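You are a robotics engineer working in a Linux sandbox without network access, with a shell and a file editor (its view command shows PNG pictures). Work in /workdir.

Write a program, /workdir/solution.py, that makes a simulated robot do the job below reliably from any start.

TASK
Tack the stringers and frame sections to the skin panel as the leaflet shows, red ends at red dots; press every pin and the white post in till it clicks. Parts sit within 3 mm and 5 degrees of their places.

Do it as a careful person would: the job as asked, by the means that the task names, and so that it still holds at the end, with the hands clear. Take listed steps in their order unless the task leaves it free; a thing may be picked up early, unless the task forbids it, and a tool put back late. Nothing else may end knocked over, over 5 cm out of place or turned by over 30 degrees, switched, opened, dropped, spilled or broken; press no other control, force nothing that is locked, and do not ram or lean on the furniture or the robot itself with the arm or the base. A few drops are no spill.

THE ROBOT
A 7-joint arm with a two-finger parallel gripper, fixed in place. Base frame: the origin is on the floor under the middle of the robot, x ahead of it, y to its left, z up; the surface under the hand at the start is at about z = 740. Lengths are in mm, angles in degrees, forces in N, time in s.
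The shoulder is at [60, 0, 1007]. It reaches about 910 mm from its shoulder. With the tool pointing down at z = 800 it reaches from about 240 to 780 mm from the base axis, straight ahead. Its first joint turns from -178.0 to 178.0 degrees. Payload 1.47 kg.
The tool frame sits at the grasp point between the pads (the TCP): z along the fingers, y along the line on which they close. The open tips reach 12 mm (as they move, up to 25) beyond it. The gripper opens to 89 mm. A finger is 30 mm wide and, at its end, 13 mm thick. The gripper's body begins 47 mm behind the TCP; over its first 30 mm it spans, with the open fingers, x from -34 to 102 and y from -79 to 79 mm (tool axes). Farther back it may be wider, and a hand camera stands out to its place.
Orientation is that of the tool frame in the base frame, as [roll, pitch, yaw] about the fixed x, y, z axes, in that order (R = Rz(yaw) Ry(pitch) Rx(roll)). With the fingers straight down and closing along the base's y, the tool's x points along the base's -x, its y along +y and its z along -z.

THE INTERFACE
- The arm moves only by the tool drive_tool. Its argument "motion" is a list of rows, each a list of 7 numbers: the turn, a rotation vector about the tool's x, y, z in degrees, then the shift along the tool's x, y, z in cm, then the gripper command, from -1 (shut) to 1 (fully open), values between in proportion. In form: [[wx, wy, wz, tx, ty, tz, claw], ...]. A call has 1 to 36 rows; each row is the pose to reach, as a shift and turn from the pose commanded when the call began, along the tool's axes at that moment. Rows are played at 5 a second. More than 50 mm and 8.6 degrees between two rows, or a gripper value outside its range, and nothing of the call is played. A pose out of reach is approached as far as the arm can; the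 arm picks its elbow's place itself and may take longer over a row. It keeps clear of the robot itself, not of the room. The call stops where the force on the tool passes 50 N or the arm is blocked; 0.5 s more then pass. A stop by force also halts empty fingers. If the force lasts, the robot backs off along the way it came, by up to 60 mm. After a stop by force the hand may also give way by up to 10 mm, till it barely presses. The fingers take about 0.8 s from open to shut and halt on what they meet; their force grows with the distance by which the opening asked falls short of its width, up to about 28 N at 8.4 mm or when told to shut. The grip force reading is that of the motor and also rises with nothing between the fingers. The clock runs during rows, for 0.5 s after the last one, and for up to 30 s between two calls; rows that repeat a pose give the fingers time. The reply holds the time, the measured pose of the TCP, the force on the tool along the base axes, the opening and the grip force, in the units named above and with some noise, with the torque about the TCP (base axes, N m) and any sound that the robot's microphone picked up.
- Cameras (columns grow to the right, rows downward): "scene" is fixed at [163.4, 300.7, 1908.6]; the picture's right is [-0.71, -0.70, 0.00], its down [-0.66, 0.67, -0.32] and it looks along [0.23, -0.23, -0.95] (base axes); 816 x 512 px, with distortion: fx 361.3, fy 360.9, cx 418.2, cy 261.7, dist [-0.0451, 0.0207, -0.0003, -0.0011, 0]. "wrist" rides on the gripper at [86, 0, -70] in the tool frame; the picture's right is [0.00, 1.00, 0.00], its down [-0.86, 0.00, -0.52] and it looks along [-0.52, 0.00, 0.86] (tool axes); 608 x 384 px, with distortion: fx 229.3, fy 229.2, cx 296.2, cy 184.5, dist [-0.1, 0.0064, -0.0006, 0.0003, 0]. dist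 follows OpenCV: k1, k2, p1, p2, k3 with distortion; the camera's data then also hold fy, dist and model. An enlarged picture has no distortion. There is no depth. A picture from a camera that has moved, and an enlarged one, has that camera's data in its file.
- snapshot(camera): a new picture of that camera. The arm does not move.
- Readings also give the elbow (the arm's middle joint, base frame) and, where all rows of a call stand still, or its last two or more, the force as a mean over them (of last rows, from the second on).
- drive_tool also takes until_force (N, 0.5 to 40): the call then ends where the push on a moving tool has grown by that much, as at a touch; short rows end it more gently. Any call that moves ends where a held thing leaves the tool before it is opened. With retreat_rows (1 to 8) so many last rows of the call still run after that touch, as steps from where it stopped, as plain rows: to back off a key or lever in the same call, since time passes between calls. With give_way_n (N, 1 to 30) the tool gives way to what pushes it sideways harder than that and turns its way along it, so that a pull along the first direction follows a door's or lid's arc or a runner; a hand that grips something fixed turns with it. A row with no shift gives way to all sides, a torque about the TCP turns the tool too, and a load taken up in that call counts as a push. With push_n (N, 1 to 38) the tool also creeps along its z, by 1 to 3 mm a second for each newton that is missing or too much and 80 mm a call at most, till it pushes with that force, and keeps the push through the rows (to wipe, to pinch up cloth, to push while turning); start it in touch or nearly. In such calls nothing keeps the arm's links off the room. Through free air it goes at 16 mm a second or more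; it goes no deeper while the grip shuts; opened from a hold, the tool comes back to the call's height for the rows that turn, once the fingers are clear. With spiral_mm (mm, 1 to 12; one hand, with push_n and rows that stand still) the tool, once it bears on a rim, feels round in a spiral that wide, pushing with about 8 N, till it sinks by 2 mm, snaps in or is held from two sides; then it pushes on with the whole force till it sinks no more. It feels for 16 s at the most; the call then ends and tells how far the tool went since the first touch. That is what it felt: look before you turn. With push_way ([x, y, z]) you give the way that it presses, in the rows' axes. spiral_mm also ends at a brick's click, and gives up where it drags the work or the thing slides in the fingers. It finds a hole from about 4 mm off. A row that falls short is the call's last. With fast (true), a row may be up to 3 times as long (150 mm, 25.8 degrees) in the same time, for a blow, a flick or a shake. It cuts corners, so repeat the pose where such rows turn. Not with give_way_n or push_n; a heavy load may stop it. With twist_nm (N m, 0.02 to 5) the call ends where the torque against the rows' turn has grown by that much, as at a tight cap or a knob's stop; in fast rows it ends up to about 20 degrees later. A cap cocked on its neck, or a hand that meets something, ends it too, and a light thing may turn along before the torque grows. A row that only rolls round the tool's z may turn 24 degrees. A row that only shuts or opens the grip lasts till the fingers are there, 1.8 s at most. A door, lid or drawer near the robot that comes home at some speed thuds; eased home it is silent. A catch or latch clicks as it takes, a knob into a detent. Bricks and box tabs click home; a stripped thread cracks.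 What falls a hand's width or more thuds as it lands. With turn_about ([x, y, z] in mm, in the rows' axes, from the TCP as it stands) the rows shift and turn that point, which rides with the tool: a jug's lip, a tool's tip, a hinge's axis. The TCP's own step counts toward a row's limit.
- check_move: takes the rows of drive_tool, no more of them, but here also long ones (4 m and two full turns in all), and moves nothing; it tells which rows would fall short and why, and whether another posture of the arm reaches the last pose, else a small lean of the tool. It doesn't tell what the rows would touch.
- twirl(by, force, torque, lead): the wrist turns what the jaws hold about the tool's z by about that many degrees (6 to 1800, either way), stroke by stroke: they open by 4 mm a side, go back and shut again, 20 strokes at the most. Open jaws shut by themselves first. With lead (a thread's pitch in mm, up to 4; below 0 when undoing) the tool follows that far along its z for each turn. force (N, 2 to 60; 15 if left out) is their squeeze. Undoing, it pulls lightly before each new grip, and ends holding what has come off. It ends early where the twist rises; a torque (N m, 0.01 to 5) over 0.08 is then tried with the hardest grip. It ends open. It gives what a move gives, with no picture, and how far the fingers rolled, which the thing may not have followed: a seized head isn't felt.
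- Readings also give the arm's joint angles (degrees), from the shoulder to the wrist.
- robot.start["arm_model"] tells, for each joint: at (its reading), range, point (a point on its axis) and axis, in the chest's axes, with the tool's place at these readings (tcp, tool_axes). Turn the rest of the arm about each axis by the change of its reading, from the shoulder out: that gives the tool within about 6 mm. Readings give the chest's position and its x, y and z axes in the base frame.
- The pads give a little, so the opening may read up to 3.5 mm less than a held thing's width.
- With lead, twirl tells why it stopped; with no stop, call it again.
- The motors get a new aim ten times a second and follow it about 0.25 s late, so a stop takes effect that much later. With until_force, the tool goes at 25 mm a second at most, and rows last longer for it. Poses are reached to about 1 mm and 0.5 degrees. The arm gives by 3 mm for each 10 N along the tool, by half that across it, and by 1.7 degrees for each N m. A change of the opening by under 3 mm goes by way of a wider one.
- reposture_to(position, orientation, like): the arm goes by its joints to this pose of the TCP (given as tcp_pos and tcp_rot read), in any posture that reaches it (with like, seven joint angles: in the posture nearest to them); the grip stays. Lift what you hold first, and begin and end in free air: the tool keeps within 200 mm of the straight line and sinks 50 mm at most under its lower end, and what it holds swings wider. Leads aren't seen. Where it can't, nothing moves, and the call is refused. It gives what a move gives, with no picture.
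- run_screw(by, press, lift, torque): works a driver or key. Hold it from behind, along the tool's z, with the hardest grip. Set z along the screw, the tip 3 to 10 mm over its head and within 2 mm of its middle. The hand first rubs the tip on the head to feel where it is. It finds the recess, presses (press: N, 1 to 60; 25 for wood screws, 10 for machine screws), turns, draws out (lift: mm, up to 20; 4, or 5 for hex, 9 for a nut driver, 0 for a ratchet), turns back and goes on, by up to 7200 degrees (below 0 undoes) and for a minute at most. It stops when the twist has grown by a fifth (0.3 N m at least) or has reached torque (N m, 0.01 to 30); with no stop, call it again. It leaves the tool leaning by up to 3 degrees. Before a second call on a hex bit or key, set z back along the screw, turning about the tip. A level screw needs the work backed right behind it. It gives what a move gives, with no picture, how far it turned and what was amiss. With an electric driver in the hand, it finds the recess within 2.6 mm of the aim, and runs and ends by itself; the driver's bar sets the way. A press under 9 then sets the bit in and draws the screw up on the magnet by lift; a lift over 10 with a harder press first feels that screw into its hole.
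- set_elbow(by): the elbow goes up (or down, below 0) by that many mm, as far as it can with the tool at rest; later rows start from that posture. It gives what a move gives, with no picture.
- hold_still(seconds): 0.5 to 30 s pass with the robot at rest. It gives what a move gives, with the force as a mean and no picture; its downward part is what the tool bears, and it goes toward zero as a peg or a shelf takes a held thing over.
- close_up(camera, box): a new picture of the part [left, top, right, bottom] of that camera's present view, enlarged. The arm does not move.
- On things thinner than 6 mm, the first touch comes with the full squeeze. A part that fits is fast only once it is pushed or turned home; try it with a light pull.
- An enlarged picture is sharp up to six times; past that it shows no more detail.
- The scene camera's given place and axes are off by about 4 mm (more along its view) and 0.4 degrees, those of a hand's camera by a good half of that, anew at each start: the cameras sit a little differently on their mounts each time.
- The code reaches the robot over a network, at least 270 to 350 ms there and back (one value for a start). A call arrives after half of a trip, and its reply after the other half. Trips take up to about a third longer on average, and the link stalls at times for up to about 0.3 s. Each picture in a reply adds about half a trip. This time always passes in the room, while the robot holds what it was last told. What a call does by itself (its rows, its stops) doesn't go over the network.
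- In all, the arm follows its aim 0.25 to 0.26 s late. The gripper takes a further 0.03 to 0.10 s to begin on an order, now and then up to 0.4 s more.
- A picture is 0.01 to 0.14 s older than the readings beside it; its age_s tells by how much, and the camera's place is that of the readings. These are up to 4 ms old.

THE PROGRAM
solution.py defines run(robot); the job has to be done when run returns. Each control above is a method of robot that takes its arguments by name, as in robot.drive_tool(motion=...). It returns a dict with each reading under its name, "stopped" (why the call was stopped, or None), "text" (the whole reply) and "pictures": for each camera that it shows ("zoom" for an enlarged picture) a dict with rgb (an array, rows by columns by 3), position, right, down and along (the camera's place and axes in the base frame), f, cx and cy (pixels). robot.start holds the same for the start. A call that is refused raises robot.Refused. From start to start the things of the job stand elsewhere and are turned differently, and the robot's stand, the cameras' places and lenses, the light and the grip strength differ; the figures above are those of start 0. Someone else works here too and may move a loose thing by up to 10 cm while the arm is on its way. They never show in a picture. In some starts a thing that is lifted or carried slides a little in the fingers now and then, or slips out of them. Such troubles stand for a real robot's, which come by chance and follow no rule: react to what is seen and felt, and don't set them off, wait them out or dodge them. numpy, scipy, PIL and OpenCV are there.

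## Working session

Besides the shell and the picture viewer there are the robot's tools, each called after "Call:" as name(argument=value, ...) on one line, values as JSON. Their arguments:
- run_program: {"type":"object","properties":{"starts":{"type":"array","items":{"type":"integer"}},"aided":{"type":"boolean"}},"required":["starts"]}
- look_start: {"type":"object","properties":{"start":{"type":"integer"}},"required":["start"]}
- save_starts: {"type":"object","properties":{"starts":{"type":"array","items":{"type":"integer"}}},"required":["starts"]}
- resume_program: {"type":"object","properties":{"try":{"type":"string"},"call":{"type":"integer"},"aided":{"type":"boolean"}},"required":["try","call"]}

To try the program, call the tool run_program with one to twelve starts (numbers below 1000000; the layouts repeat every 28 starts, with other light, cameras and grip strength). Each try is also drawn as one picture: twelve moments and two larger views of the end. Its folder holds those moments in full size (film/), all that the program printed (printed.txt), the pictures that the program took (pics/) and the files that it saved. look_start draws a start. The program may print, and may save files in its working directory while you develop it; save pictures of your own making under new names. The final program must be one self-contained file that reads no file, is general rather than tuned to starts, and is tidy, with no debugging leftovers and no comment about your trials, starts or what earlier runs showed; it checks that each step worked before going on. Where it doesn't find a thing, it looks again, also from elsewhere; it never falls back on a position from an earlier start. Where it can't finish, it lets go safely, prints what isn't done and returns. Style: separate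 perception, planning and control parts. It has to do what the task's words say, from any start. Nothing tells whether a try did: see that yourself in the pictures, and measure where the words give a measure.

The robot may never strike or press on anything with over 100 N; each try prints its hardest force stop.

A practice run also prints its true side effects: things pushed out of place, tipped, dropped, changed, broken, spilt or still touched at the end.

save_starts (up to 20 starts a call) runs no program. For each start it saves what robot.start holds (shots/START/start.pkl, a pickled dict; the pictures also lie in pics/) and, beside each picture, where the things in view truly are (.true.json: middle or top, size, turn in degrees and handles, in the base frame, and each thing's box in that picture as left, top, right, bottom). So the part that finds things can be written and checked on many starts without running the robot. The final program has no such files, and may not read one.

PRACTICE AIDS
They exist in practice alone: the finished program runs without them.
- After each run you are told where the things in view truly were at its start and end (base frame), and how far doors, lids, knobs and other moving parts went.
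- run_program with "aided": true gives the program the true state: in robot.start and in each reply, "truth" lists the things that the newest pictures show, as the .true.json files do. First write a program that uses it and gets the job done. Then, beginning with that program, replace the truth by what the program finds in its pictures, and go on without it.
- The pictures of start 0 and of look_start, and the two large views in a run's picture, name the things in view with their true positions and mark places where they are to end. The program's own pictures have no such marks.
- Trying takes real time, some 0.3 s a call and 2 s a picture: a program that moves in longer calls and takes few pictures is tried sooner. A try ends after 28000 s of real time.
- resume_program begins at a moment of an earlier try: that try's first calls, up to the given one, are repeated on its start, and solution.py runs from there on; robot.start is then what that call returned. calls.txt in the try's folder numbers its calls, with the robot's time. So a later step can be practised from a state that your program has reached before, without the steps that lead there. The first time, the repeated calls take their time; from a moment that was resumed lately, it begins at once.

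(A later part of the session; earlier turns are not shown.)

```bash
cd /workdir && cat src/30_study.py src/32_bars.py src/34_pins.py
```

```text
# ======================================================================================
# Perception: what each pixel is likely to show
# ======================================================================================

STEEL = "steel"


def ramp(value, low, high):
    return np.clip((value - low) / (high - low), 0, 1).astype(np.float32)


def tones(rgb):
    """Lightness, redness and yellowness on a log scale."""
    r, g, b = np.moveaxis(np.log(rgb + 6), -1, 0)
    return np.stack([(r + g + b) / 3, r - g, g - b], -1)


def first_hits(view, solids, floor):
    """For each pixel, the nearest point of the solids or the floor, and that solid's index."""
    rows, columns = view.rgb.shape[:2]
    rays = view.rays(np.mgrid[0.5:columns:2, 0.5:rows:2].T).astype(np.float32)
    reach = (floor - view.camera.p[2]) / np.minimum(rays[..., 2], -1e-3)
    which = np.full(reach.shape, -1.0, np.float32)
    for index, solid in enumerate(solids):
        near, far = 0.0, reach
        for axis, start, half in zip(solid.pose.R.T, solid.pose.local(view.camera.p), solid.half):
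            rate = rays @ axis.astype(np.float32) + 1e-9
            a, b = float(-half - start) / rate, float(half - start) / rate
            near, far = np.maximum(near, np.minimum(a, b)), np.minimum(far, np.maximum(a, b))
        hit = (near > 0) & (near < far)
        reach[hit], which[hit] = near[hit], index
    points = (view.camera.p + rays * reach[..., None]).astype(np.float32)
    return tuple(cv2.resize(image, (columns, rows), interpolation=cv2.INTER_NEAREST)
                 for image in (points, which))


class Study:
    """A view read against what is known of the bench.

    `likeness` holds, for each material, a picture from 0 (not it) to 1 (it), with NaN
    where the hand or a known thing of that colour is in the way. `relief` is the height
    of the known surface in each pixel.
    """

    def __init__(self, view, bench, ignore=()):
        self.view = view
        standing = [t for t in bench.things
                    if t not in ignore and (t.placed or isinstance(t.kind, BarKind))]
        fixed = [s.at(bench.panel) for s in RACKS + [PANEL_BASE, bench.leaflet]
                 + SURROUNDINGS[:2]]
        bars = [s for t in standing if isinstance(t.kind, BarKind) for s in t.solids]
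        points, which = first_hits(view, fixed + bars, bench.top)
        x, y, z = np.moveaxis(bench.panel.local(points), -1, 0)
        self.scale = view.scale(points)
        pixel = disc(min(2.0 * np.median(self.scale), 12))

        def grown(mask):
            return cv2.dilate(mask.astype(np.uint8), pixel) > 0
        hand = view.hand_mask()
        on_bench = ((BENCH_X[0] < x) & (x < BENCH_X[1]) & (BENCH_Y[0] < y) & (y < BENCH_Y[1]))
        wood = (which < 0) & on_bench
        skin = (which == len(RACKS)) & (abs(x) < SKIN_HALF[0]) & (abs(y) < SKIN_HALF[1])
        rack_top = (which >= 0) & (which < len(RACKS)) & (z > BENCH_Z + 17)
        bar = which >= len(fixed)
        self.foreign = hand | grown(~on_bench | ((which > len(RACKS)) & ~bar))
        self.relief = cv2.dilate(np.where(bar | (which <= len(RACKS)), points[..., 2], -1e3)
                                 .astype(np.float32), pixel)
        self.relief[hand] = 1e4

        tone = tones(cv2.GaussianBlur(view.rgb, (0, 0), 0.7))
        bare = wood & ~hand
        unclipped = bare & (view.rgb[..., 0] < 243)
        if unclipped.mean() > 0.08:
            bench.wood[1:] = np.median(tone[unclipped][::7, 1:], 0)
        if bare.mean() > 0.15:
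            bench.wood[0] = np.median(tone[bare][::7, 0])
        light, red, yellow = np.moveaxis(tone - bench.wood, -1, 0)
        grey = ramp(-yellow, 0.05, 0.17) * ramp(-abs(red + 0.06), -0.16, -0.1)
        neutral = ramp(-light, 0.55, 1.05) * ramp(-yellow, -0.03, 0.1)
        plain = ~grown(~wood & ~skin)
        self.likeness = {
            GOLD: ramp(yellow, 0.12, 0.42) * ramp(red, -0.04, 0.03),
            BLACK: ramp(-light, 0.35, 0.8) * cv2.dilate(neutral, pixel),
            POST: grey * ramp(light + 0.45 * plain, -0.25, -0.05),
            STEEL: grey * ramp(light, -0.8, -0.5),
            STRINGER: ramp(yellow, 0.03, 0.11) * ramp(-red, 0.02, 0.07),
            FRAME: grey * ramp(light, -0.35, -0.15)}
        look_alike = {GOLD: self.foreign, BLACK: grown(~(wood | skin | rack_top)),
                      POST: self.foreign | grown(bar), STEEL: ~plain}
        for material, mask in look_alike.items():
            set_pins = view.cover([s.corners() for t in standing for s in t.solids
                                   if isinstance(t.kind, PinKind) and material in (t.kind, STEEL)],
                                  len(pixel) // 2)
            image = self.likeness[material]
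            image[hand | ((mask | set_pins) & (image > 0.15))] = np.nan

    def shows(self, points):
        """Whether each point is in the picture and not hidden by anything known."""
        return self.view.sample(self.relief, points, 1e4) < points[..., 2] + 3

    def shows_well(self, thing):
        """Whether all of a thing is within the picture and most of it is not hidden."""
        corners = thing.corners
        framed = not np.isnan(self.view.sample(self.relief, corners)).any()
        return framed and self.shows(corners + 2 * UP).mean() > 0.65


def average_likeness(studies, material, points, least):
    """Mean likeness over the last axis of some points, counting those that can be seen."""
    total, count = 0.0, 0
    for study in studies:
        pixels = study.view.project(points)
        values = study.view.read(study.likeness[material], pixels)
        seen = (study.view.read(study.relief, pixels, 1e4) < points[..., 2] + 3) & ~np.isnan(values)
        total, count = total + np.where(seen, values, 0).sum(-1), count + seen.sum(-1)
    return total / np.maximum(count, least)


def find_leaflet(studies, panel):
    """The leaflet's solid in the panel frame, from where its white lower margin is."""
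    half = LEAFLET_HALF_WIDTH
    edge = np.linspace(-half + 4, half - 4, 12)
    on = LEAFLET_SLOPE([(0, y, 4) for y in edge] + [(0, s * (half - 4), z) for s in (1, -1)
                                                    for z in (6, 12, 18)])
    off = np.array([(-5, y, 0) for y in edge] + [(x, s * (half + 6), 0) for s in (1, -1)
                                                 for x in (0, 3, 6)])
    x, y, angle = (a.ravel() for a in np.meshgrid(
        np.arange(222, 280, 4), np.arange(-110, 111, 4), np.arange(-4.5, 4.6, 1.5) * DEG))
    middles = np.c_[x, y, np.full(len(x), BENCH_Z)][:, None]
    white = [average_likeness(studies, FRAME, panel(middles + points @ rot_z(-angle)), 12)
             for points in (on, off)]
    fit = white[0] - white[1]
    if fit.max() < 0.5:
        return LEAFLET_ZONE
    best = fit > fit.max() - 0.02
    return LEAFLET.at(Pose(middles[best, 0].mean(0), rot_z(angle[best].mean())))
# ======================================================================================
# Perception: stringers and frame sections
# ======================================================================================

def bar_holes(studies, kind, pose, search):
    """(nominal, seen) pairs, in the bar's own frame, of its holes that the studies show."""
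    pairs = []
    for study, (x, radius) in itertools.product(studies, kind.holes):
        hole = pose @ Pose([x, 0, kind.flange])
        if study.shows(hole.p[None])[0]:
            seen = find_hole(study.view, hole, radius, search, 0.4 * study.likeness[kind])
            if seen is not None:
                pairs.append(([x, 0], pose.local(seen)[:2]))
    return np.array(pairs).reshape(-1, 2, 2)


def fit_bar(studies, kind, pose):
    """Refine a bar's pose on its holes. Returns it and the number of holes that agree."""
    agreeing = 0
    for search in (7, 3):
        nominal, seen = bar_holes(studies, kind, pose, search).transpose(1, 0, 2)
        if len(nominal) < 2 or np.ptp(nominal[:, 0]) < 80:
            return pose, 0

        def errors(x):
            return (nominal + x[:2] + nominal[:, ::-1] * x[2] / 100 - seen).ravel()
        x = least_squares(errors, np.zeros(3), loss="soft_l1", f_scale=0.3).x
        pose = pose.nudged([x[0], x[1], 0, 0, 0, x[2] / 100])
        agreeing = len(set(nominal[abs(errors(x)).reshape(-1, 2).max(1) < 1.2, 0]))
    return pose, agreeing


def bar_from_cap(studies, kind, cap):
    """The pose in which a bar runs from its red cap, and how much of its top is seen there."""
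    angles, aside = (a.ravel() for a in np.meshgrid(np.arange(0, 360, 0.5) * DEG, [-3, 0, 3]))
    along = np.linspace(20, 2 * kind.half_length - 12, 30)
    lines = ((cap + aside[:, None] * heading(angles + np.pi / 2))[:, None]
             + along[:, None] * heading(angles)[:, None])
    support = average_likeness(studies, kind, lines, 12)
    top = angles[support.argmax()]
    best = (support > support.max() - 0.05) & (abs(wrap(angles - top)) < 12 * DEG)
    rough = top + wrap(angles[best] - top).mean()
    return Pose(cap - rot_z(rough) @ kind.cap, rot_z(rough)), support.max()


def red_caps(study, height):
    """Middle pixels of the red patches that are about as large as a bar's red end."""
    view = study.view
    for rows, columns in blobs(is_red(view.rgb) & ~study.foreign):
        middle = np.array([columns.mean(), rows.mean()])
        if 60 < len(rows) / view.scale(view.on_level(middle, height)) ** 2 < 700:
            yield middle


def find_bars(studies, bench):
    """The bars that lie upright with their red ends in view, as Things."""
    found = []
    for study in studies:
        for middle in red_caps(study, bench.top + 30):
            options = []
            for kind, level in itertools.product((STRINGER, FRAME), (bench.top, bench.panel.p[2])):
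                cap = study.view.on_level(middle, level + kind.height - 2) + 2 * UP
                if any(np.linalg.norm(t.pose(t.kind.cap) - cap) < 20 for t in found):
                    options = []
                    break
                pose, support = bar_from_cap(studies, kind, cap)
                if support < 0.6 or bench.level_under(pose.p) != level:
                    continue
                for swing in (0, 2, -2):
                    swung = Pose(cap) @ Pose(R=rot_z(swing * DEG)) @ Pose(-cap) @ pose
                    fitted, holes = fit_bar(studies, kind, swung)
                    options.append((holes, Thing(kind, fitted)))
                    if holes >= 4:
                        break
            holes, thing = max(options, key=lambda option: option[0], default=(0, None))
            if holes >= 3:
                found.append(thing)
    return found


def note_bars(studies, bench):
    """Add the bars that the studies show to the bench, or update those that it knows."""
    for bar in find_bars(studies, bench):
        same = [old for old in bench.of(bar.kind) if np.linalg.norm(old.pose.p - bar.pose.p) < 25]
        if same:
            same[0].pose = same[0].pose if same[0].placed else bar.pose
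        else:
            bench.things.append(bar)


# ======================================================================================
# Perception: pins and the post
# ======================================================================================

def pin_rim(kind):
    """Points round a pin's silhouette, one to a row.

    Columns: station along the pin, offset across it, bulge of the end face, the outward
    normal (along, across), the room inside, whether it is steel there, and a weight.
    """
    stations, radii = np.array(kind.outline, float).T
    rows = []
    for side in (1, -1):
        for s in np.r_[kind.head + 1.5, np.linspace(kind.head + 7, kind.shoulder - 1.5, 8)]:
            rows.append((s, side * np.interp(s, stations, radii), 0, 0, side, 5, 0, 1))
        for s in np.linspace(kind.shoulder + 3, kind.point - 4.5, 3):
            r = np.interp(s, stations, radii)
            rows.append((s, side * r, 0, 0, side, r, kind is not POST, 1))
        for end, s, r in ((-1, kind.head, kind.radius - 0.3),
                          (1, kind.shoulder, np.interp(kind.shoulder - 0.01, stations, radii))):
            for angle in np.radians((25, 45, 62) if end < 0 or kind is POST else (0, 45)):
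                rows.append((s, side * r * np.sin(angle), end * r * np.cos(angle),
                             end * 0.95, side * 0.3 * np.sin(angle), 3, 0, 1.2))
    rows.append((kind.point - 0.7, 0, 0, 1, 0, 5, kind is not POST, 1))
    return np.array(rows, float)


PIN_RIMS = {kind: pin_rim(kind) for kind in PIN_KINDS}


def pin_scores(studies, kind, middles, axes, band):
    """For each pose, the contrast across its silhouette: about 1 where a pin truly is."""
    s, across, bulge, out_along, out_across, room, steel, weight = PIN_RIMS[kind].T
    total, count = 0.0, 0.0
    for study in studies:
        sight = unit(middles - study.view.camera.p)
        sideways = unit(np.cross(axes, sight))
        lengthwise = np.cross(sight, sideways)
        radial = np.cross(sideways, axes)
        radial *= np.sign((radial * lengthwise).sum(1, keepdims=True))
        rim = middles[:, None] + np.c_[s, across, bulge] @ np.stack([axes, sideways, radial], 1)
        out = np.c_[out_along, out_across] @ np.stack([lengthwise, sideways], 1)
        wide = max(band, 2.4 / study.view.scale(middles[0]))
        both = np.stack([rim - out * np.minimum(wide, room)[:, None], rim + out * wide])
        pixels = study.view.project(both)
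        values = np.where(steel > 0, study.view.read(study.likeness[STEEL], pixels),
                          study.view.read(study.likeness[kind], pixels))
        values[study.view.read(study.relief, pixels, 1e4) > both[..., 2] + 5] = np.nan
        known = ~np.isnan(values)
        inside, outside = np.nan_to_num(values)
        total = total + (np.where(known[1], inside - outside, 0.5 * inside) * known[0]) @ weight
        count = count + known[0] @ weight
    return total / np.maximum(count, 0.6 * weight.sum() * len(studies))


def climb(studies, kind, middles, axes, constrain, stages, rng, tries=70):
    """Improve several poses at once by ever smaller random steps. Returns them and scores."""
    for size, band in stages:
        shifts, swings = rng.normal(size=(2, len(middles), tries, 3)) * size
        shifts[:, 0] = swings[:, 0] = 0
        m, a = constrain((middles[:, None] + shifts).reshape(-1, 3),
                         unit(axes[:, None] + swings / 16).reshape(-1, 3))
        scores = pin_scores(studies, kind, m, a, band).reshape(len(middles), tries)
        elite = np.argsort(-scores, 1)[:, :max(3, tries // 20), None]
        middles, axes = (np.take_along_axis(x.reshape(-1, tries, 3), elite, 1).mean(1)
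                         for x in (m, a))
        middles, axes = constrain(middles, unit(axes))
    return middles, axes, pin_scores(studies, kind, middles, axes, stages[-1][1])


ROUGH_STAGES = [(3, 3), (2, 2.5), (1.3, 2), (0.8, 1.5)]
FINE_STAGES = [(1, 1.5), (0.7, 1.2), (0.5, 1), (0.3, 0.8), (0.2, 0.8), (0.1, 0.8)]


def fit_pin(studies, kind, middles, axes, constrain):
    """The best (pose, score) that can be reached from some guesses, either way round."""
    rng = np.random.default_rng(0)
    middles, axes = constrain(middles, axes)
    best = np.argsort(-pin_scores(studies, kind, middles, axes, 3.0))[:5]
    middles, axes, scores = climb(studies, kind, middles[best], axes[best], constrain,
                                  ROUGH_STAGES, rng)
    middle, axis = middles[scores.argmax()], axes[scores.argmax()]
    middles = np.array([middle, middle + axis * (kind.head + kind.shoulder)])
    middles, axes, scores = climb(studies, kind, middles, np.array([axis, -axis]), constrain,
                                  FINE_STAGES, rng, 160)
    return pose_along(middles[scores.argmax()], axes[scores.argmax()]), scores.max()


def lying_on(bench, kind):
    """Constraint for a pin that lies flat."""
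    def constrain(middles, axes):
        return kind.lying(np.c_[middles[:, :2], bench.level_under(middles)], axes)
    return constrain


def anywhere_on(bench, kind):
    """Constraint for a pin that may lean or stand: low, but not inside the bench top."""
    def constrain(middles, axes):
        level = np.hypot(axes[:, 0], axes[:, 1])
        lowest = np.max([r * level - s * axes[:, 2] for s, r in kind.outline], 0)
        return np.c_[middles[:, :2], np.clip(middles[:, 2], bench.top + lowest - 0.5,
                                             bench.top + 70)], axes
    return constrain


def pin_at(studies, bench, kind, pixels):
    """The best (pose, score) of a pin that covers some of these pixels of the last study."""
    rng, view = np.random.default_rng(1), studies[-1].view
    body = (kind.head + kind.shoulder) / 2

    def guesses(count, heights, steepness):
        seen = pixels[rng.integers(len(pixels), size=count)]
        axes = unit(heading(rng.uniform(0, 2 * np.pi, count)) + steepness[:, None] * UP)
        return view.on_level(seen, heights[:, None]) - body * axes, axes
    level = bench.level_under(view.on_level(pixels.mean(0), bench.panel.p[2] + 6))
    flat = fit_pin(studies, kind, *guesses(900, np.full(900, level + 6), np.zeros(900)),
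                   lying_on(bench, kind))
    if flat[1] > (0.72 if len(studies) == 1 else 0.85):
        return flat
    middles, axes = guesses(4000, level + rng.uniform(5, 45, 4000),
                            np.tan(rng.uniform(-1.57, 1.0, 4000)))
    free = fit_pin(studies, kind, np.vstack([middles, flat[0].p]), np.vstack([axes, flat[0].axis]),
                   anywhere_on(bench, kind))
    return free if free[1] > flat[1] + (0.15 if len(studies) == 1 else 0.06) else flat


def find_pins(studies, bench, kind):
    """The loose pins of a kind in the last study, fitted to all studies, as Things."""
    study, found = studies[-1], []
    view = study.view
    scale = float(np.median(study.scale))
    left = ((np.nan_to_num(study.likeness[kind]) > 0.5) & ~study.foreign).astype(np.uint8)
    left = cv2.morphologyEx(left, cv2.MORPH_CLOSE, disc(min(1.5 * scale, 6)))
    for _ in range(14):
        cores = blobs(cv2.distanceTransform(left, cv2.DIST_L2, 3) > 4.2 * study.scale)
        if not cores:
            break
        pixels = np.stack(cores[0][::-1], 1)
        pose, score = pin_at(studies, bench, kind, pixels)
        thing = Thing(kind, pose, score)
        covered = view.cover([s.corners() for s in thing.solids], 1.5 * scale)
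        if score > 0.4 and covered[cores[0]].any():
            left[covered] = 0
            if all(np.linalg.norm(other.pose.p - pose.p) > 9 for other in found):
                found.append(thing)
        else:
            core = np.zeros_like(left)
            core[cores[0]] = 1
            left[cv2.dilate(core, disc(min(4 * scale, 18))) > 0] = 0
    return found


def note_pins(study, bench):
    """Bring the bench's loose pins up to date with what a study shows."""
    for kind in PIN_KINDS:
        known = bench.of(kind, placed=False)
        gone = {thing for thing in known if study.shows_well(thing)}
        for thing in filter(study.shows_well, find_pins([study], bench, kind)):
            gone |= {old for old in known if np.linalg.norm(old.pose.p - thing.pose.p) < 12}
            bench.things.append(thing)
        bench.things = [thing for thing in bench.things if thing not in gone]


def pin_from_two_sides(studies, bench, thing):
    """(pose, score) of a pin that is about where it is thought to be, from several studies."""
    kind = thing.kind
    body = thing.pose([(s, 0, 0) for s in np.linspace(kind.head + 5, kind.shoulder - 5, 9)])
    return pin_at(studies, bench, kind, studies[-1].view.project(body))


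def pin_nearby(study, bench, thing):
    """(pose, score) of a pin in one study, if it is within a few mm of its known pose."""
    kind, pose = thing.kind, thing.pose
    if not bench.lies_flat(thing):
        return pose, pin_scores([study], kind, pose.p[None], pose.axis[None], 1.5)[0]
    middles, axes, scores = climb([study], kind, pose.p[None], pose.axis[None],
                                  lying_on(bench, kind), ROUGH_STAGES[2:] + FINE_STAGES,
                                  np.random.default_rng(0), 160)
    return pose.aligned(pose_along(middles[0], axes[0])), scores[0]


def edge_field(view, kind, part, step):
    """Direction and strength of the edges about a held pin, whatever their colours.

    Rows run along the pin from 12 mm behind its head; `part` is its pose in the tool frame.
    Also returns how far each point lies inside the pin's outline.
    """
    along, across = np.meshgrid(np.arange(kind.head - 12, kind.point + 10, step),
                                np.arange(-9.5, 9.51, step), indexing="ij")
    points = part.p + along[..., None] * part.axis + across[..., None] * [0, 1, 0]
    patch = tones(view.sample(view.rgb, view.tool(points), 0.0)) * [1, 2, 2]
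    lengthwise, sideways = np.gradient(cv2.GaussianBlur(patch, (0, 0), 0.2 / step), step, axis=(0, 1))
    field = ((lengthwise + 1j * sideways) ** 2).sum(-1)
    field /= abs(field) + 0.06
    depth = np.min([np.interp(along + shift, *np.array(kind.outline).T, 0, 0)
                    for shift in (-4, 0, 4)], 0) - abs(across)
    return np.dstack([field.real, field.imag]).astype(np.float32), depth


def movement_in_hand(before, after, kind, part):
    """How a held pin has moved between two views.

    Returns its slide, its swing about its ring, and how well its head and its point match.
    """
    step, along, aside, shifts, matches = 0.1, 50, 20, [], []
    (old, depth), (new, _) = (edge_field(view, kind, part, step) for view in (before, after))
    old[(depth > 1.2) | (depth < -6)] = 0
    for low, high, margin in ((kind.head - 5, kind.head + 4, 45),
                              (kind.shoulder - 4, kind.point + 3, 21)):
        first, last = (round((s - kind.head + 12) / step) for s in (low, high))
        pattern = old[first:last, margin:-margin]
        area = new[first - along:last + along, margin - aside:aside - margin]
        fit = cv2.matchTemplate(area, pattern, cv2.TM_CCORR).max(1) / (pattern ** 2).sum()
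        shifts.append((fit.argmax() - along) * step)
        matches.append(fit.max())
    sight = unit(part([kind.shoulder, 0, 0]) - before.tool.local(before.camera.p))
    lever = (kind.shoulder - kind.head + 4) / np.tan(angle_between(sight, part.axis))
    return shifts[0], (shifts[1] - shifts[0]) / lever, *matches
```

```bash
cd /workdir && cat src/40_kinematics.py src/45_paths.py
```

```text
# ======================================================================================
# Planning: the arm and its hand
# ======================================================================================

FINGER_HALF_WIDTH = 15.0
WIDEST_GAP = 88.0


def finger_reach(gap):
    """How far the fingertips stand beyond the TCP; they move on an arc."""
    return 25.2 - 55 + np.sqrt(55 ** 2 - (gap / 2 - 9.5) ** 2)


@functools.lru_cache(maxsize=64)
def finger_points(gap):
    """Points on both fingers in the tool frame."""
    wide, face, tip = (-FINGER_HALF_WIDTH, FINGER_HALF_WIDTH), gap / 2, finger_reach(gap)
    one = np.vstack([shell(wide, (face, face + 13), (tip - 18, tip), 3.4),
                     shell(wide, (face, face + 14), (tip - 42, tip - 23), 7),
                     shell((-14, 14), (face, face + 32), (tip - 72, tip - 50), 12)])
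    return np.vstack([one, one * [1, -1, 1]])


HAND_POINTS = np.vstack([
    shell((-28, 30), (-53, 53), (-160, -48), 18),
    shell((-7, 7), (-88, 88), (-97, -50), 16),
    shell((-58, -32), (-20, 20), (-124, -86), 13),
    Pose([94, 0, -85], rot_y(-31 * DEG))(shell((-13, 13), (-14, 14), (-13, 13), 9)),
    np.linspace([38, 0, -128], [82, 0, -98], 5)])


class Kinematics:
    """The arm as a z-y-z-y-z-y-z chain, with its link offsets taken from the robot's model."""

    def __init__(self, start):
        model = start["arm_model"]
        chest = Pose(start["chest position"], np.array(start["chest axes"]).T)
        self.low, self.high = np.radians(model["range"]).T
        upright, joints = Pose(), []
        for point, axis, angle in zip(model["point"], model["axis"], np.radians(model["at"])):
            joints.append(upright(point))
            undo = turn(-angle * unit(axis))
            upright = upright @ Pose(point - undo @ point, undo)
        tool = upright @ Pose(model["tcp"], np.array(model["tool_axes"]).T)
        in_plane = np.array([1.0, 0.0, 1.0])
        self.shoulder = chest(joints[0])
        self.upper = (joints[3] - joints[0]) * in_plane
        self.fore = (joints[5] - joints[3]) * in_plane
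        self.hand = (tool.p - joints[5]) * in_plane
        self.mount = tool.R.round()

    def links(self, q):
        """Elbow, wrist, wrist axis, TCP and tool axes for an array of postures."""
        upper = rot_z(q[:, 0]) @ rot_y(q[:, 1]) @ rot_z(q[:, 2])
        fore = upper @ rot_y(q[:, 3])
        hand = fore @ rot_z(q[:, 4]) @ rot_y(q[:, 5])
        elbow = self.shoulder + upper @ self.upper
        wrist = elbow + fore @ self.fore
        tool = hand @ rot_z(q[:, 6]) @ self.mount
        return elbow, wrist, hand[:, :, 1], wrist + hand @ self.hand, tool

    def tool(self, q):
        *_, p, R = self.links(q[None])
        return Pose(p[0], R[0])

    def postures(self, pose):
        """Joint angles that reach a pose: a closed-form solution for each last-joint angle."""
        q7 = np.arange(-171, 172, 1.5) * DEG
        hand = pose.R @ self.mount.T @ rot_z(-q7)
        span = pose.p - hand @ self.hand - self.shoulder
        a, b = np.linalg.norm(self.upper), np.linalg.norm(self.fore)
        bend = ((span ** 2).sum(1) - a * a - b * b) / (2 * a * b)
        q7, hand, span, bend = (x[abs(bend) < 1] for x in (q7, hand, span, bend))
        q4 = np.arctan2(*self.upper[::2]) - np.arctan2(*self.fore[::2]) + np.arccos(bend)
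        folded = self.upper + rot_y(q4) @ self.fore
        splay = q4 - np.arctan2(folded[:, 0], folded[:, 2])
        line = unit(span)
        side = np.cross(line, hand[:, :, 1])
        swivel = (-np.cos(splay) * (line * hand[:, :, 1]).sum(1)
                  / (np.sin(splay) * np.linalg.norm(side, axis=1) + 1e-12))
        q7, hand, q4, splay, line, side, swivel = (
            x[abs(swivel) <= 1] for x in (q7, hand, q4, splay, line, unit(side), swivel))
        found = []
        for sign in (1, -1):
            hinge = (swivel[:, None] * side
                     + sign * np.sqrt(1 - swivel ** 2)[:, None] * np.cross(line, side))
            along = np.cos(splay)[:, None] * line + np.sin(splay)[:, None] * np.cross(hinge, line)
            fore = np.stack([np.cross(hinge, along), hinge, along], -1)
            upper, wrist = fore @ rot_y(-q4), fore.transpose(0, 2, 1) @ hand
            q1 = np.arctan2(upper[:, 1, 2], upper[:, 0, 2])
            q2 = np.arccos(np.clip(upper[:, 2, 2], -1, 1))
            q3 = np.arctan2(upper[:, 2, 1], -upper[:, 2, 0])
            q5 = np.arctan2(-wrist[:, 0, 1], wrist[:, 1, 1])
            q6 = np.arctan2(-wrist[:, 2, 0], wrist[:, 2, 2])
            found += [np.c_[q1, q2, q3, q4, q5, q6, q7],
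                      np.c_[wrap(q1 + np.pi), -q2, wrap(q3 + np.pi), q4, q5, q6, q7]]
        q = np.vstack(found)
        return q[((q > self.low + 4 * DEG) & (q < self.high - 4 * DEG)).all(1)]

    def strain(self, q):
        """How awkward each posture is: elbow swung out, joints near their ends, arm taut."""
        def over(value, limit):
            return np.maximum(0, value - limit * DEG)
        size = abs(q)
        return (0.5 * size[:, 2] + 2 * over(size[:, 2], 50) + 0.15 * size[:, 4]
                + 1.5 * over(size[:, 4], 110) + 4 * over(size[:, 6], 150)
                + 2 * over(size[:, 0], 100) + 2 * over(-q[:, 1], 25) + 2 * over(q[:, 1], 90)
                + 2.5 * over(-q[:, 3], -50) + 4 * over(q[:, 3], 155)
                + 1.5 * over(-q[:, 5], -20) + 3 * over(q[:, 5], 125))

    def spheres(self, q):
        """Middles (postures x spheres x 3) and radii of spheres that cover the links."""
        elbow, wrist, axis, tcp, R = self.links(q)
        middles = ([(self.shoulder + elbow) / 2]
                   + [elbow + (wrist - elbow) * t for t in (0, 0.25, 0.5, 0.75)]
                   + [wrist + axis * s for s in (-45, 45)]
                   + [tcp - R[:, :, 2] * s for s in (250, 215, 180)])
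        return np.stack(middles, 1), np.array([75, 75, 75, 75, 75, 56, 56, 50, 48, 48.0])

    def folded_on_itself(self, q):
        """Whether the hand or wrist comes near the arm's own column, upper arm or forearm."""
        elbow, wrist, _, tcp, R = self.links(q)
        marks = np.array([(0, 0, 10), (0, 45, -70), (0, -45, -70), (75, 0, -90), (0, 0, -160)])
        hand = tcp[:, None] + marks @ R.transpose(0, 2, 1)
        foot = np.broadcast_to(self.shoulder - 270 * UP, elbow.shape)
        top = np.broadcast_to(self.shoulder, elbow.shape)
        near = np.zeros(len(q), bool)
        for a, b, room in ((foot, top, 125), (top, elbow, 125),
                           (elbow, elbow + 0.8 * (wrist - elbow), 105)):
            line, offset = (b - a)[:, None], hand - a[:, None]
            t = np.clip((offset * line).sum(2) / (line * line).sum(2), 0, 1)
            near |= np.linalg.norm(offset - t[..., None] * line, axis=2).min(1) < room
        return near | (q[:, 3] > 168 * DEG)


class Obstacles:
    """A set of solids above the bench top, for distance queries."""

    def __init__(self, solids, floor):
        self.floor = floor
        self.middle = np.array([s.pose.p for s in solids])
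        self.axes = np.array([s.pose.R for s in solids])
        self.half = np.array([s.half for s in solids])
        self.round = np.array([s.round for s in solids])

    def _distances(self, points, which):
        d = abs((points[None] - self.middle[which, None]) @ self.axes[which])
        rods = self.round[which]
        d[rods, :, 1] = np.hypot(d[rods, :, 1], d[rods, :, 2])
        d[rods, :, 2] = -1e3
        d -= self.half[which, None]
        return np.linalg.norm(np.maximum(d, 0), axis=2) + np.minimum(d.max(2), 0)

    def distance(self, points, beyond=30.0, floor=True):
        """Distance of each point from the nearest solid, capped at `beyond`."""
        flat = points.reshape(-1, 3)
        middle = (flat.min(0) + flat.max(0)) / 2
        size = np.linalg.norm(flat - middle, axis=1).max()
        every = np.arange(len(self.half))
        near = every[self._distances(middle[None], every)[:, 0] < size + beyond]
        d = np.minimum(flat[:, 2] - self.floor if floor else np.full(len(flat), beyond), beyond)
        if len(near):
            d = np.minimum(d, self._distances(flat, near).min(0))
        return d.reshape(points.shape[:-1])


# ======================================================================================
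# Planning: postures, paths and viewpoints
# ======================================================================================

JOINT_EFFORT = np.array([1.0, 1.0, 0.7, 0.7, 0.6, 0.6, 0.45])


class Bench:
    """What is known of the bench: the panel's pose and every part on it."""

    def __init__(self, panel=None):
        self.panel = panel
        self.leaflet = LEAFLET_ZONE
        self.wood = np.array([5.15, 0.09, 0.32])
        self.things = []
        self.misses = []
        self.failed_grips = []

    @property
    def top(self):
        return self.panel.p[2] + BENCH_Z if self.panel else NOMINAL_BENCH_HEIGHT

    def of(self, kind, placed=None):
        return [t for t in self.things if t.kind is kind and placed in (None, t.placed)]

    def loose(self):
        return [thing for thing in self.things if not thing.placed]

    def forget(self, thing):
        self.things = [other for other in self.things if other is not thing]

    def misses_at(self, thing):
        """How often a step has failed at the spot where a thing lies."""
        return sum(np.linalg.norm((thing.pose.p - p)[:2]) < 15 for p in self.misses)

    def level_under(self, points):
        """Height of the skin or the bench top, whichever is under each point."""
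        on_skin = (abs(self.panel.local(points)[..., :2]) < PANEL_BASE.half[:2]).all(-1)
        return np.where(on_skin, self.panel.p[2], self.top)

    def lies_flat(self, pin):
        p = pin.pose.p
        middle, axis = pin.kind.lying(np.r_[p[:2], self.level_under(p)], pin.pose.axis)
        return np.linalg.norm(middle - p) < 0.3 and np.linalg.norm(axis - pin.pose.axis) < 0.01

    def nearest(self, kind, point, within):
        """The loose thing of a kind that is nearest to a point, or None."""
        def distance(thing):
            return np.linalg.norm(thing.pose.p - point)
        thing = min(self.of(kind, placed=False), key=distance, default=None)
        return thing if thing and distance(thing) < within else None

    def fixtures(self):
        dowels = [box((x - 3, x + 3), (y - 3, y + 3), (0, 11)) for x, y, _ in DOWELS]
        solids = [PANEL_BASE, self.leaflet] + RACKS + SURROUNDINGS + dowels
        return [solid.at(self.panel) for solid in solids]

    def obstacles(self, without=()):
        if self.panel is None:
            unknown = box((-2000, 2000), (-2000, 2000), (0, self.top + 100))
            return Obstacles([unknown], -np.inf)
        loose = [s for thing in self.things if thing not in without for s in thing.solids]
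        return Obstacles(self.fixtures() + loose, self.top)


class Planner:
    """Finds postures and joint paths that keep the arm clear of given obstacles."""

    def __init__(self, kinematics, obstacles, load=None):
        self.kin = kinematics
        self.obstacles = obstacles
        coarse = shell((-15, 15), (-58, 58), (-45, 25), 15)
        self.outline = np.vstack([HAND_POINTS, coarse] + ([] if load is None else [load]))

    def arm_clear(self, q):
        middles, radii = self.kin.spheres(q)
        room = (self.obstacles.distance(middles, beyond=100) - radii).min(1)
        return (room > 8) & ~self.kin.folded_on_itself(q)

    def hand_room(self, pose):
        return self.obstacles.distance(pose(self.outline)).min()

    def posture(self, pose, near=None, then=(), pull=0.35):
        """The best (posture, cost) at a pose from which straight moves reach `then`."""
        q = self.kin.postures(pose)
        if not len(q):
            return None, np.inf
        cost = self.kin.strain(q)
        if near is not None:
            cost = cost + pull * np.linalg.norm((q - near) * JOINT_EFFORT, axis=1)
        best = np.argsort(cost)[::2][:40]
        q, cost = q[best], cost[best]
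        cost[~self.arm_clear(q)] = np.inf
        last = q
        for later in then:
            options = self.kin.postures(later)
            if not len(options) or cost.min() == np.inf:
                return None, np.inf
            change = abs(last[:, None] - options[None]).max(2)
            last = options[(change + 0.1 * self.kin.strain(options)).argmin(1)]
            cost = cost + 0.5 * self.kin.strain(last)
            cost[(change.min(1) > 32 * DEG) | ~self.arm_clear(last)] = np.inf
        return (q[cost.argmin()], cost.min()) if cost.min() < np.inf else (None, np.inf)

    def hop_clear(self, a, b):
        """Whether a straight move of the joints is clear and keeps near the tool's line."""
        steps = int(abs((b - a) * JOINT_EFFORT).max() / (4 * DEG)) + 3
        t = np.linspace(0, 1, steps)[:, None]
        q = a + (b - a) * t
        *_, p, R = self.kin.links(q)
        if (np.linalg.norm(p - p[0] - (p[-1] - p[0]) * t, axis=1).max() > 130
                or p[:, 2].min() < min(p[0, 2], p[-1, 2]) - 30
                or p[:, 2].max() > max(p[0, 2], p[-1, 2]) + 60
                or not self.arm_clear(q[1:-1]).all()):
            return False
        room = [self.hand_room(Pose(*place)) for place in zip(p, R)]
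        return min(room[1:-1]) >= min(14, room[0] - 1, room[-1] - 1)

    def path(self, a, b, depth=3):
        """Postures that lead from a to b, or None."""
        if self.hop_clear(a, b):
            return [b]
        if depth == 0:
            return None
        middle = (a + b) / 2
        start, end, halfway = self.kin.tool(a), self.kin.tool(b), self.kin.tool(middle)
        on_line = (start.p + end.p) / 2
        upright = turn_between(halfway.R[:, 2], -UP) @ halfway.R
        attempts = 0
        for lift, R, blend in itertools.product((0, 45, 100, 180), (halfway.R, upright), (0, 1)):
            place = on_line + blend * (halfway.p - on_line) * [1, 1, 0] + lift * UP
            if self.hand_room(Pose(place, R)) < 25:
                continue
            via, _ = self.posture(Pose(place, R), middle, pull=3)
            if via is None or abs(via - middle).max() > 60 * DEG:
                continue
            first = self.path(a, via, depth - 1)
            second = first and self.path(via, b, depth - 1)
            if second:
                return first + second
            attempts += 1
            if attempts > depth:
                break
        return None

    def viewpoints(self, mount, target, distance, near, toward=UP, facings=None, slack=35 * DEG):
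        """(pose, posture) pairs, best first, that see a target from about a given direction.

        The target appears somewhat above the picture's middle, clear of the fingers.
        """
        inward = unit((self.kin.shoulder - target) * [1, 1, 0])
        sight = mount.R @ unit([0, -0.3, 1])
        level = np.arctan2(-sight[0], sight[2])
        found = []
        for give in np.arange(0, slack + 0.01, 12 * DEG):
            back = unit(toward + inward * np.tan(give))
            for facing in np.arange(12) * 30 * DEG if facings is None else facings:
                R = turn_between(UP, back) @ attitude(facing, level)
                pose = Pose(target + back * distance - R @ mount.p, R)
                q, cost = self.posture(pose, near)
                if q is not None and self.hand_room(pose) > 16:
                    found.append((cost + 2.5 * give, pose, q))
            if len(found) >= 3 and min(f[0] for f in found) < 2.5 * give + 1.2:
                break
        return [f[1:] for f in sorted(found, key=lambda f: f[0])]
```

```bash
cd /workdir && cat src/50_grasps.py src/60_arm.py
```

```text
# ======================================================================================
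# Planning: how to take hold of a part and where to bring the hand with it
# ======================================================================================

HOVER = 55.0
FLOOR_ROOM = 0.6
LEAST_ROOM = 1.2
RELEASE_PLAY = 7.0


@dataclass(eq=False)
class Hold:
    """A way to hold a part: its pose in the tool frame and its width between the pads."""
    part: Pose
    width: float
    cost: float = 0.0

    def tool(self, pose):
        """Where the tool is when the part has this pose."""
        return pose @ self.part.inverse()


@dataclass
class Visit:
    """A pose that the tool goes straight down to, and the posture at the hover above it."""
    pose: Pose
    posture: np.ndarray
    opening: float
    cost: float
    shortfall: float = 0.0


def hold_by_corner(R, corner, width, cost):
    """The hold with tool axes R and the fingers' lowest corner at a point, in part axes."""
    side = -np.sign(R[2, 0]) if abs(R[2, 0]) > 1e-6 else 0.0
    lowest = R @ [side * FINGER_HALF_WIDTH, 0, finger_reach(width)]
    return Hold(Pose(corner - lowest, R).inverse(), width, cost)


def corner_depth(kind, station):
    """How far under a lying pin's axis a finger's corner can go."""
    middle, axis = kind.lying(np.zeros(3), np.array([1.0, 0.0, 0.0]))
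    return (middle + station * axis)[2] - FLOOR_ROOM - 0.1


def setting_holds(kind):
    """Holds from behind, with the head's ring well within the pads and the point ahead."""
    holds = []
    for slant, station, cost in ((58, 10, 0.0), (62, 11, 0.2), (53, 8.5, 0.3)):
        station += kind.head
        holds.append(hold_by_corner(attitude(0, slant * DEG),
                                    [station, 0, -corner_depth(kind, station)],
                                    2 * kind.radius, cost))
    return holds


def carrying_holds(kind):
    """Holds that serve to lay a pin down elsewhere: from the side, or by its two ends."""
    holds = []
    middle = (kind.head + kind.shoulder) / 2
    for facing, tilt, shift in itertools.product((0, np.pi), (0, 20, 40, 58, -20),
                                                 (0, 7, -7, 13, -13, 19, -19)):
        if tilt == 0 or abs(shift) < 15:
            corner = [middle + shift, 0, -corner_depth(kind, middle + shift + 15 * (tilt == 0))]
            holds.append(hold_by_corner(attitude(facing, tilt * DEG), corner, 2 * kind.radius,
                                        abs(tilt) / 100 + abs(shift) / 20))
    for facing, (tilt, shift) in itertools.product(
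            (np.pi / 2, -np.pi / 2), ((0, 0), (0, 7), (0, -7), (0, 11), (0, -11), (20, -3),
                                      (-20, 3), (35, -1), (50, 0), (60, 1))):
        corner = shift * heading(np.float64(facing)) - UP * corner_depth(kind, 0)
        level = hold_by_corner(attitude(facing, tilt * DEG), corner, kind.point - kind.head, 0)
        holds.append(Hold(level.part @ Pose(R=rot_y(kind.droop)), level.width,
                          1.5 + abs(tilt) / 100 + abs(shift) / 20))
    return holds


def bar_holds(kind):
    """Holds from above, across the web and the lip."""
    holds = []
    for facing, along, above in itertools.product((0, np.pi), (0, 18, -18, 36, -36), (3, 6, 14)):
        tips = kind.flange + above + 4 * (kind is FRAME)
        holds.append(hold_by_corner(attitude(facing), [along, kind.spine, tips],
                                    kind.lip - kind.web[0], abs(along) / 25 + above / 4))
    return holds


def rolled(hold, angle):
    """The same hold on a pin, from farther round its axis."""
    return Hold(hold.part @ Pose(R=turn([angle, 0, 0])), hold.width, hold.cost)


class GraspPlanner(Planner):
    """Plans the visits that take a thing up and put it in its place."""

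    def __init__(self, kinematics, bench, thing):
        super().__init__(kinematics, bench.obstacles(without=[thing]))
        self.bench, self.thing = bench, thing

    def room(self, pose, gaps, hover=HOVER):
        """Clearance of the hand on its way down to a pose, with the fingers at these gaps."""
        fingers = pose(np.vstack([finger_points(gap) for gap in gaps]))
        if fingers[:, 2].min() < self.obstacles.floor + FLOOR_ROOM / 2:
            return -1.0
        hand, room = pose(HAND_POINTS), np.inf
        for height in (0, 8, 18, 32, hover):
            room = min(room, self.obstacles.distance(fingers + height * UP, 8, floor=False).min(),
                       self.obstacles.distance(hand + height * UP, 12).min() - 4)
            if room < LEAST_ROOM:
                break
        return room

    def visit(self, pose, width, openings, near=None):
        """The visit to a pose with the first opening that leaves the most room, or None."""
        room, opening = -np.inf, None
        for option in openings:
            found = self.room(pose, (width, option))
            if found > room + 0.5:
                room, opening = found, option
            if room > 3.5 or found < -6:
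                break
        if room < LEAST_ROOM:
            return None
        q, cost = self.posture(pose.raised(HOVER), near, [pose.raised(HOVER / 2), pose], 0.1)
        if q is None:
            return None
        return Visit(pose, q, opening, cost + 0.25 * max(0.0, 5 - room)
                     + 0.05 * (openings[0] - opening))

    def taking(self, hold, near=None):
        """The visit that takes the thing up in this hold, or None."""
        play = (20, 14, 9) if isinstance(self.thing.kind, BarKind) else (12, 8, 5)
        pose = hold.tool(self.thing.pose)
        visit = self.visit(pose, hold.width, [hold.width + more for more in play], near)
        if visit is not None:
            for shift, twist in map(pose.offset, self.bench.failed_grips):
                visit.cost += 4 * (np.linalg.norm(shift) < 8 and np.linalg.norm(twist) < 15 * DEG)
        return visit

    def ways_round(self, hold):
        """The hold from each side of the pin's axis that could be free, upright ones first."""
        if isinstance(self.thing.kind, BarKind) or self.bench.lies_flat(self.thing):
            return [hold]
        angles = sorted(np.arange(-180, 180, 15), key=abs)
        return [rolled(hold, angle * DEG) for angle in angles]

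    def best_taking(self, holds, near=None, extra=lambda hold: 0.0):
        """The best (hold, visit); `extra` gives the cost of what is to follow in a hold."""
        best, least = (None, None), np.inf
        for hold in sorted(holds, key=lambda hold: hold.cost):
            if hold.cost + 0.8 > least:
                break
            for way in self.ways_round(hold):
                visit = self.taking(way, near)
                if visit is not None and hold.cost + visit.cost < least:
                    cost = hold.cost + visit.cost + extra(hold)
                    if cost < least:
                        best, least = (way, visit), cost
        return best

    def placing(self, hold, pose, near=None):
        """The visit that sets the held thing down in a pose, or None."""
        return self.visit(hold.tool(pose), hold.width,
                          [hold.width + RELEASE_PLAY + more for more in (4, 0)], near)

    def setting(self, hold, place, near=None):
        """The best visit that puts the held pin into a hole, most of the way."""
        visits = []
        for angle in np.arange(0, 360, 10) * DEG:
            for shortfall in (3.5, 6.0):
                pose = rolled(hold, angle).tool(place.raised(shortfall))
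                visit = self.visit(pose, hold.width, [hold.width + RELEASE_PLAY], near)
                if visit is not None:
                    visit.shortfall, visit.cost = shortfall, visit.cost + 0.15 * shortfall
                    visits.append(visit)
                    break
        return min(visits, key=lambda visit: visit.cost, default=None)

    def pressing(self, place, near=None):
        """The visit that brings the shut fingertips down on the head of a pin that is home."""
        head = place([self.thing.kind.head, 0, 0]) + finger_reach(0) * UP
        ahead = bearing(self.bench.panel.axis)
        visits = [self.visit(Pose(head, attitude(ahead + quarter * np.pi / 2)), 0, [0], near)
                  for quarter in range(4)]
        return min(filter(None, visits), key=lambda visit: visit.cost, default=None)

    def free_spots(self, near):
        """Places on the bench top with room all round, the handiest first."""
        panel = self.bench.panel
        spots = level_grid(panel, (-120, 200), (-600, 600), 20, BENCH_Z).reshape(-1, 3)
        room = self.obstacles.distance(spots + 6 * UP, 75, floor=False)
        cost = (np.linalg.norm(spots - near, axis=1) / 400 - room / 25
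                + abs(np.linalg.norm(spots[:, :2], axis=1) - 540) / 100)
        order = np.argsort(cost)
        return spots[order[room[order] > 38]]

    def laying(self, hold, near):
        """(pin pose, visit) that lays the held pin down where it can be taken to be set."""
        kind = self.thing.kind
        usual = setting_holds(kind)[0]
        for spot in self.free_spots(self.kin.tool(near).p)[:60:3]:
            for swing in np.radians((0, 30, -30, 60, -60, 90, -90)):
                pose = pose_along(*kind.lying(spot, heading(bearing(spot) + swing)))
                later = self.visit(usual.tool(pose), usual.width, [usual.width + 20])
                if later is None or later.cost > 2.5:
                    continue
                for drop, angle in itertools.product((0.3, 2, 5), (0, 15, -15, 30, -30)):
                    visit = self.placing(rolled(self.levelled(hold), angle * DEG),
                                         pose.raised(drop), near)
                    if visit is not None:
                        return pose, visit
        return None, None

    @staticmethod
    def levelled(hold):
        """The same hold, rolled about the pin's axis till the hand is above the pin."""
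        hand = hold.part.local([15, 0, -100])
        return rolled(hold, np.arctan2(-hand[1], hand[2]))


# ======================================================================================
# Control: the arm, the gripper and the hand camera
# ======================================================================================

class Arm:
    """Moves the robot and keeps track of where it has been told to be."""

    def __init__(self, robot):
        self.robot = robot
        self.kin = Kinematics(robot.start)
        self.reading = robot.start
        self.aim = self.pose
        self.opening = self.gap
        self.heard = ""

    @property
    def pose(self):
        angles = Rotation.from_euler("xyz", self.reading["tcp_rot"], degrees=True)
        return Pose(self.reading["tcp_pos"], angles.as_matrix())

    @property
    def joints(self):
        return np.radians(self.reading["joint angles"])

    @property
    def gap(self):
        return self.reading["finger_gap"]

    @property
    def force(self):
        return np.array(self.reading.get("mean force") or self.reading["contact_force"])

    def _note(self, reply):
        self.reading = reply
        self.heard += str(reply.get("heard") or "")
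        return reply["stopped"]

    def _rows(self, goal, step, opening):
        shift, twist = self.aim.offset(goal)
        count = int(max(np.linalg.norm(shift) / step, np.linalg.norm(twist) / (7 * DEG))) + 1
        count = min(count, 32)
        claw = float(np.clip((opening + 0.3) / 44.4 - 1, -1, 1)) if opening > 0 else -1.0
        return [[*(twist * t / DEG).tolist(), *(shift * t / 10).tolist(), claw]
                for t in np.arange(1, count + 1) / count]

    def can_slide(self, goal):
        reply = self.robot.check_move(motion=self._rows(goal, 20, self.opening))
        return not reply.get("would fall short")

    def slide(self, goal, step=30.0, opening=None, rest=0, **options):
        """Move the tool straight to a pose. Returns why it stopped early, or None."""
        if opening is not None:
            self.opening = opening
        rows = self._rows(goal, step, self.opening)
        stopped = self._note(self.robot.drive_tool(motion=rows + rows[-1:] * rest, **options))
        astray = np.linalg.norm(self.pose.p - goal.p) > 2.5 and np.linalg.norm(self.force) < 3
        self.aim = self.pose if stopped or astray or "push_n" in options else goal
        return stopped

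    def trim(self):
        """Take out what the tool still lacks of its aim."""
        goal = self.aim
        shift, twist = self.pose.offset(goal)
        if np.linalg.norm(shift) > 0.7 or np.linalg.norm(twist) > 0.3 * DEG:
            self.slide(goal, rest=1)

    def way(self, direction):
        """A direction in the axes of the rows."""
        return (direction @ self.aim.R).tolist()

    def settle(self):
        self._note(self.robot.hold_still(seconds=0.5))

    def grip(self, opening):
        self.slide(self.aim, opening=opening, rest=1)

    def hop(self, q, pose=None):
        """Go by the joints to a posture. Returns False if the robot refuses."""
        pose = pose or self.kin.tool(q)
        try:
            stopped = self._note(self.robot.reposture_to(
                position=pose.p.tolist(), like=np.degrees(q).tolist(),
                orientation=Rotation.from_matrix(pose.R).as_euler("xyz", degrees=True).tolist()))
        except self.robot.Refused:
            return False
        self.aim = self.pose if stopped else pose
        if stopped:
            raise Trouble(f"a move was stopped: {stopped}")
        return True

    def travel(self, planner, pose, q):
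        """Go through free air to a pose and posture. Returns whether the arm got there."""
        path = planner.path(self.joints, q) or []
        refusals = 0
        while path and refusals < 4:
            if abs(path[0] - self.joints).max() > 150 * DEG:
                path.insert(0, (self.joints + path[0]) / 2)
            elif self.hop(path[0], pose if len(path) == 1 else None):
                path.pop(0)
                if not path:
                    return True
            else:
                refusals += 1
                path.insert(0, (self.joints + path[0]) / 2)
        return False


class HandCamera:
    """Takes enlarged pictures with the wrist camera, placed by the tool's own readings."""

    def __init__(self, arm):
        self.arm = arm
        self.lens = arm.robot.start["pictures"]["wrist"]
        self.mount = arm.pose.inverse() @ View(self.lens).camera
        self.correction = Pose()

    def shoot(self, points):
        """A picture just wide enough for these points."""
        self.arm.settle()
        whole = View(self.lens)
        whole.camera = self.arm.pose @ self.mount
        size = np.array(whole.rgb.shape[1::-1], float)
        seen = np.clip(whole.project(points), 0, size)
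        low, high = seen.min(0), seen.max(0)
        half = size / 2 * np.clip(((high - low) / size).max(), 1 / 6, 1)
        middle = np.clip((low + high) / 2, half, size - half)
        corners = np.r_[np.ceil(middle - half), np.floor(middle + half)].astype(int)
        reply = self.arm.robot.close_up(camera="wrist", box=corners.tolist())
        picture = dict(reply["pictures"]["zoom"], position=whole.camera.p)
        return View(picture, self.correction, self.arm.pose, self.arm.gap)
```

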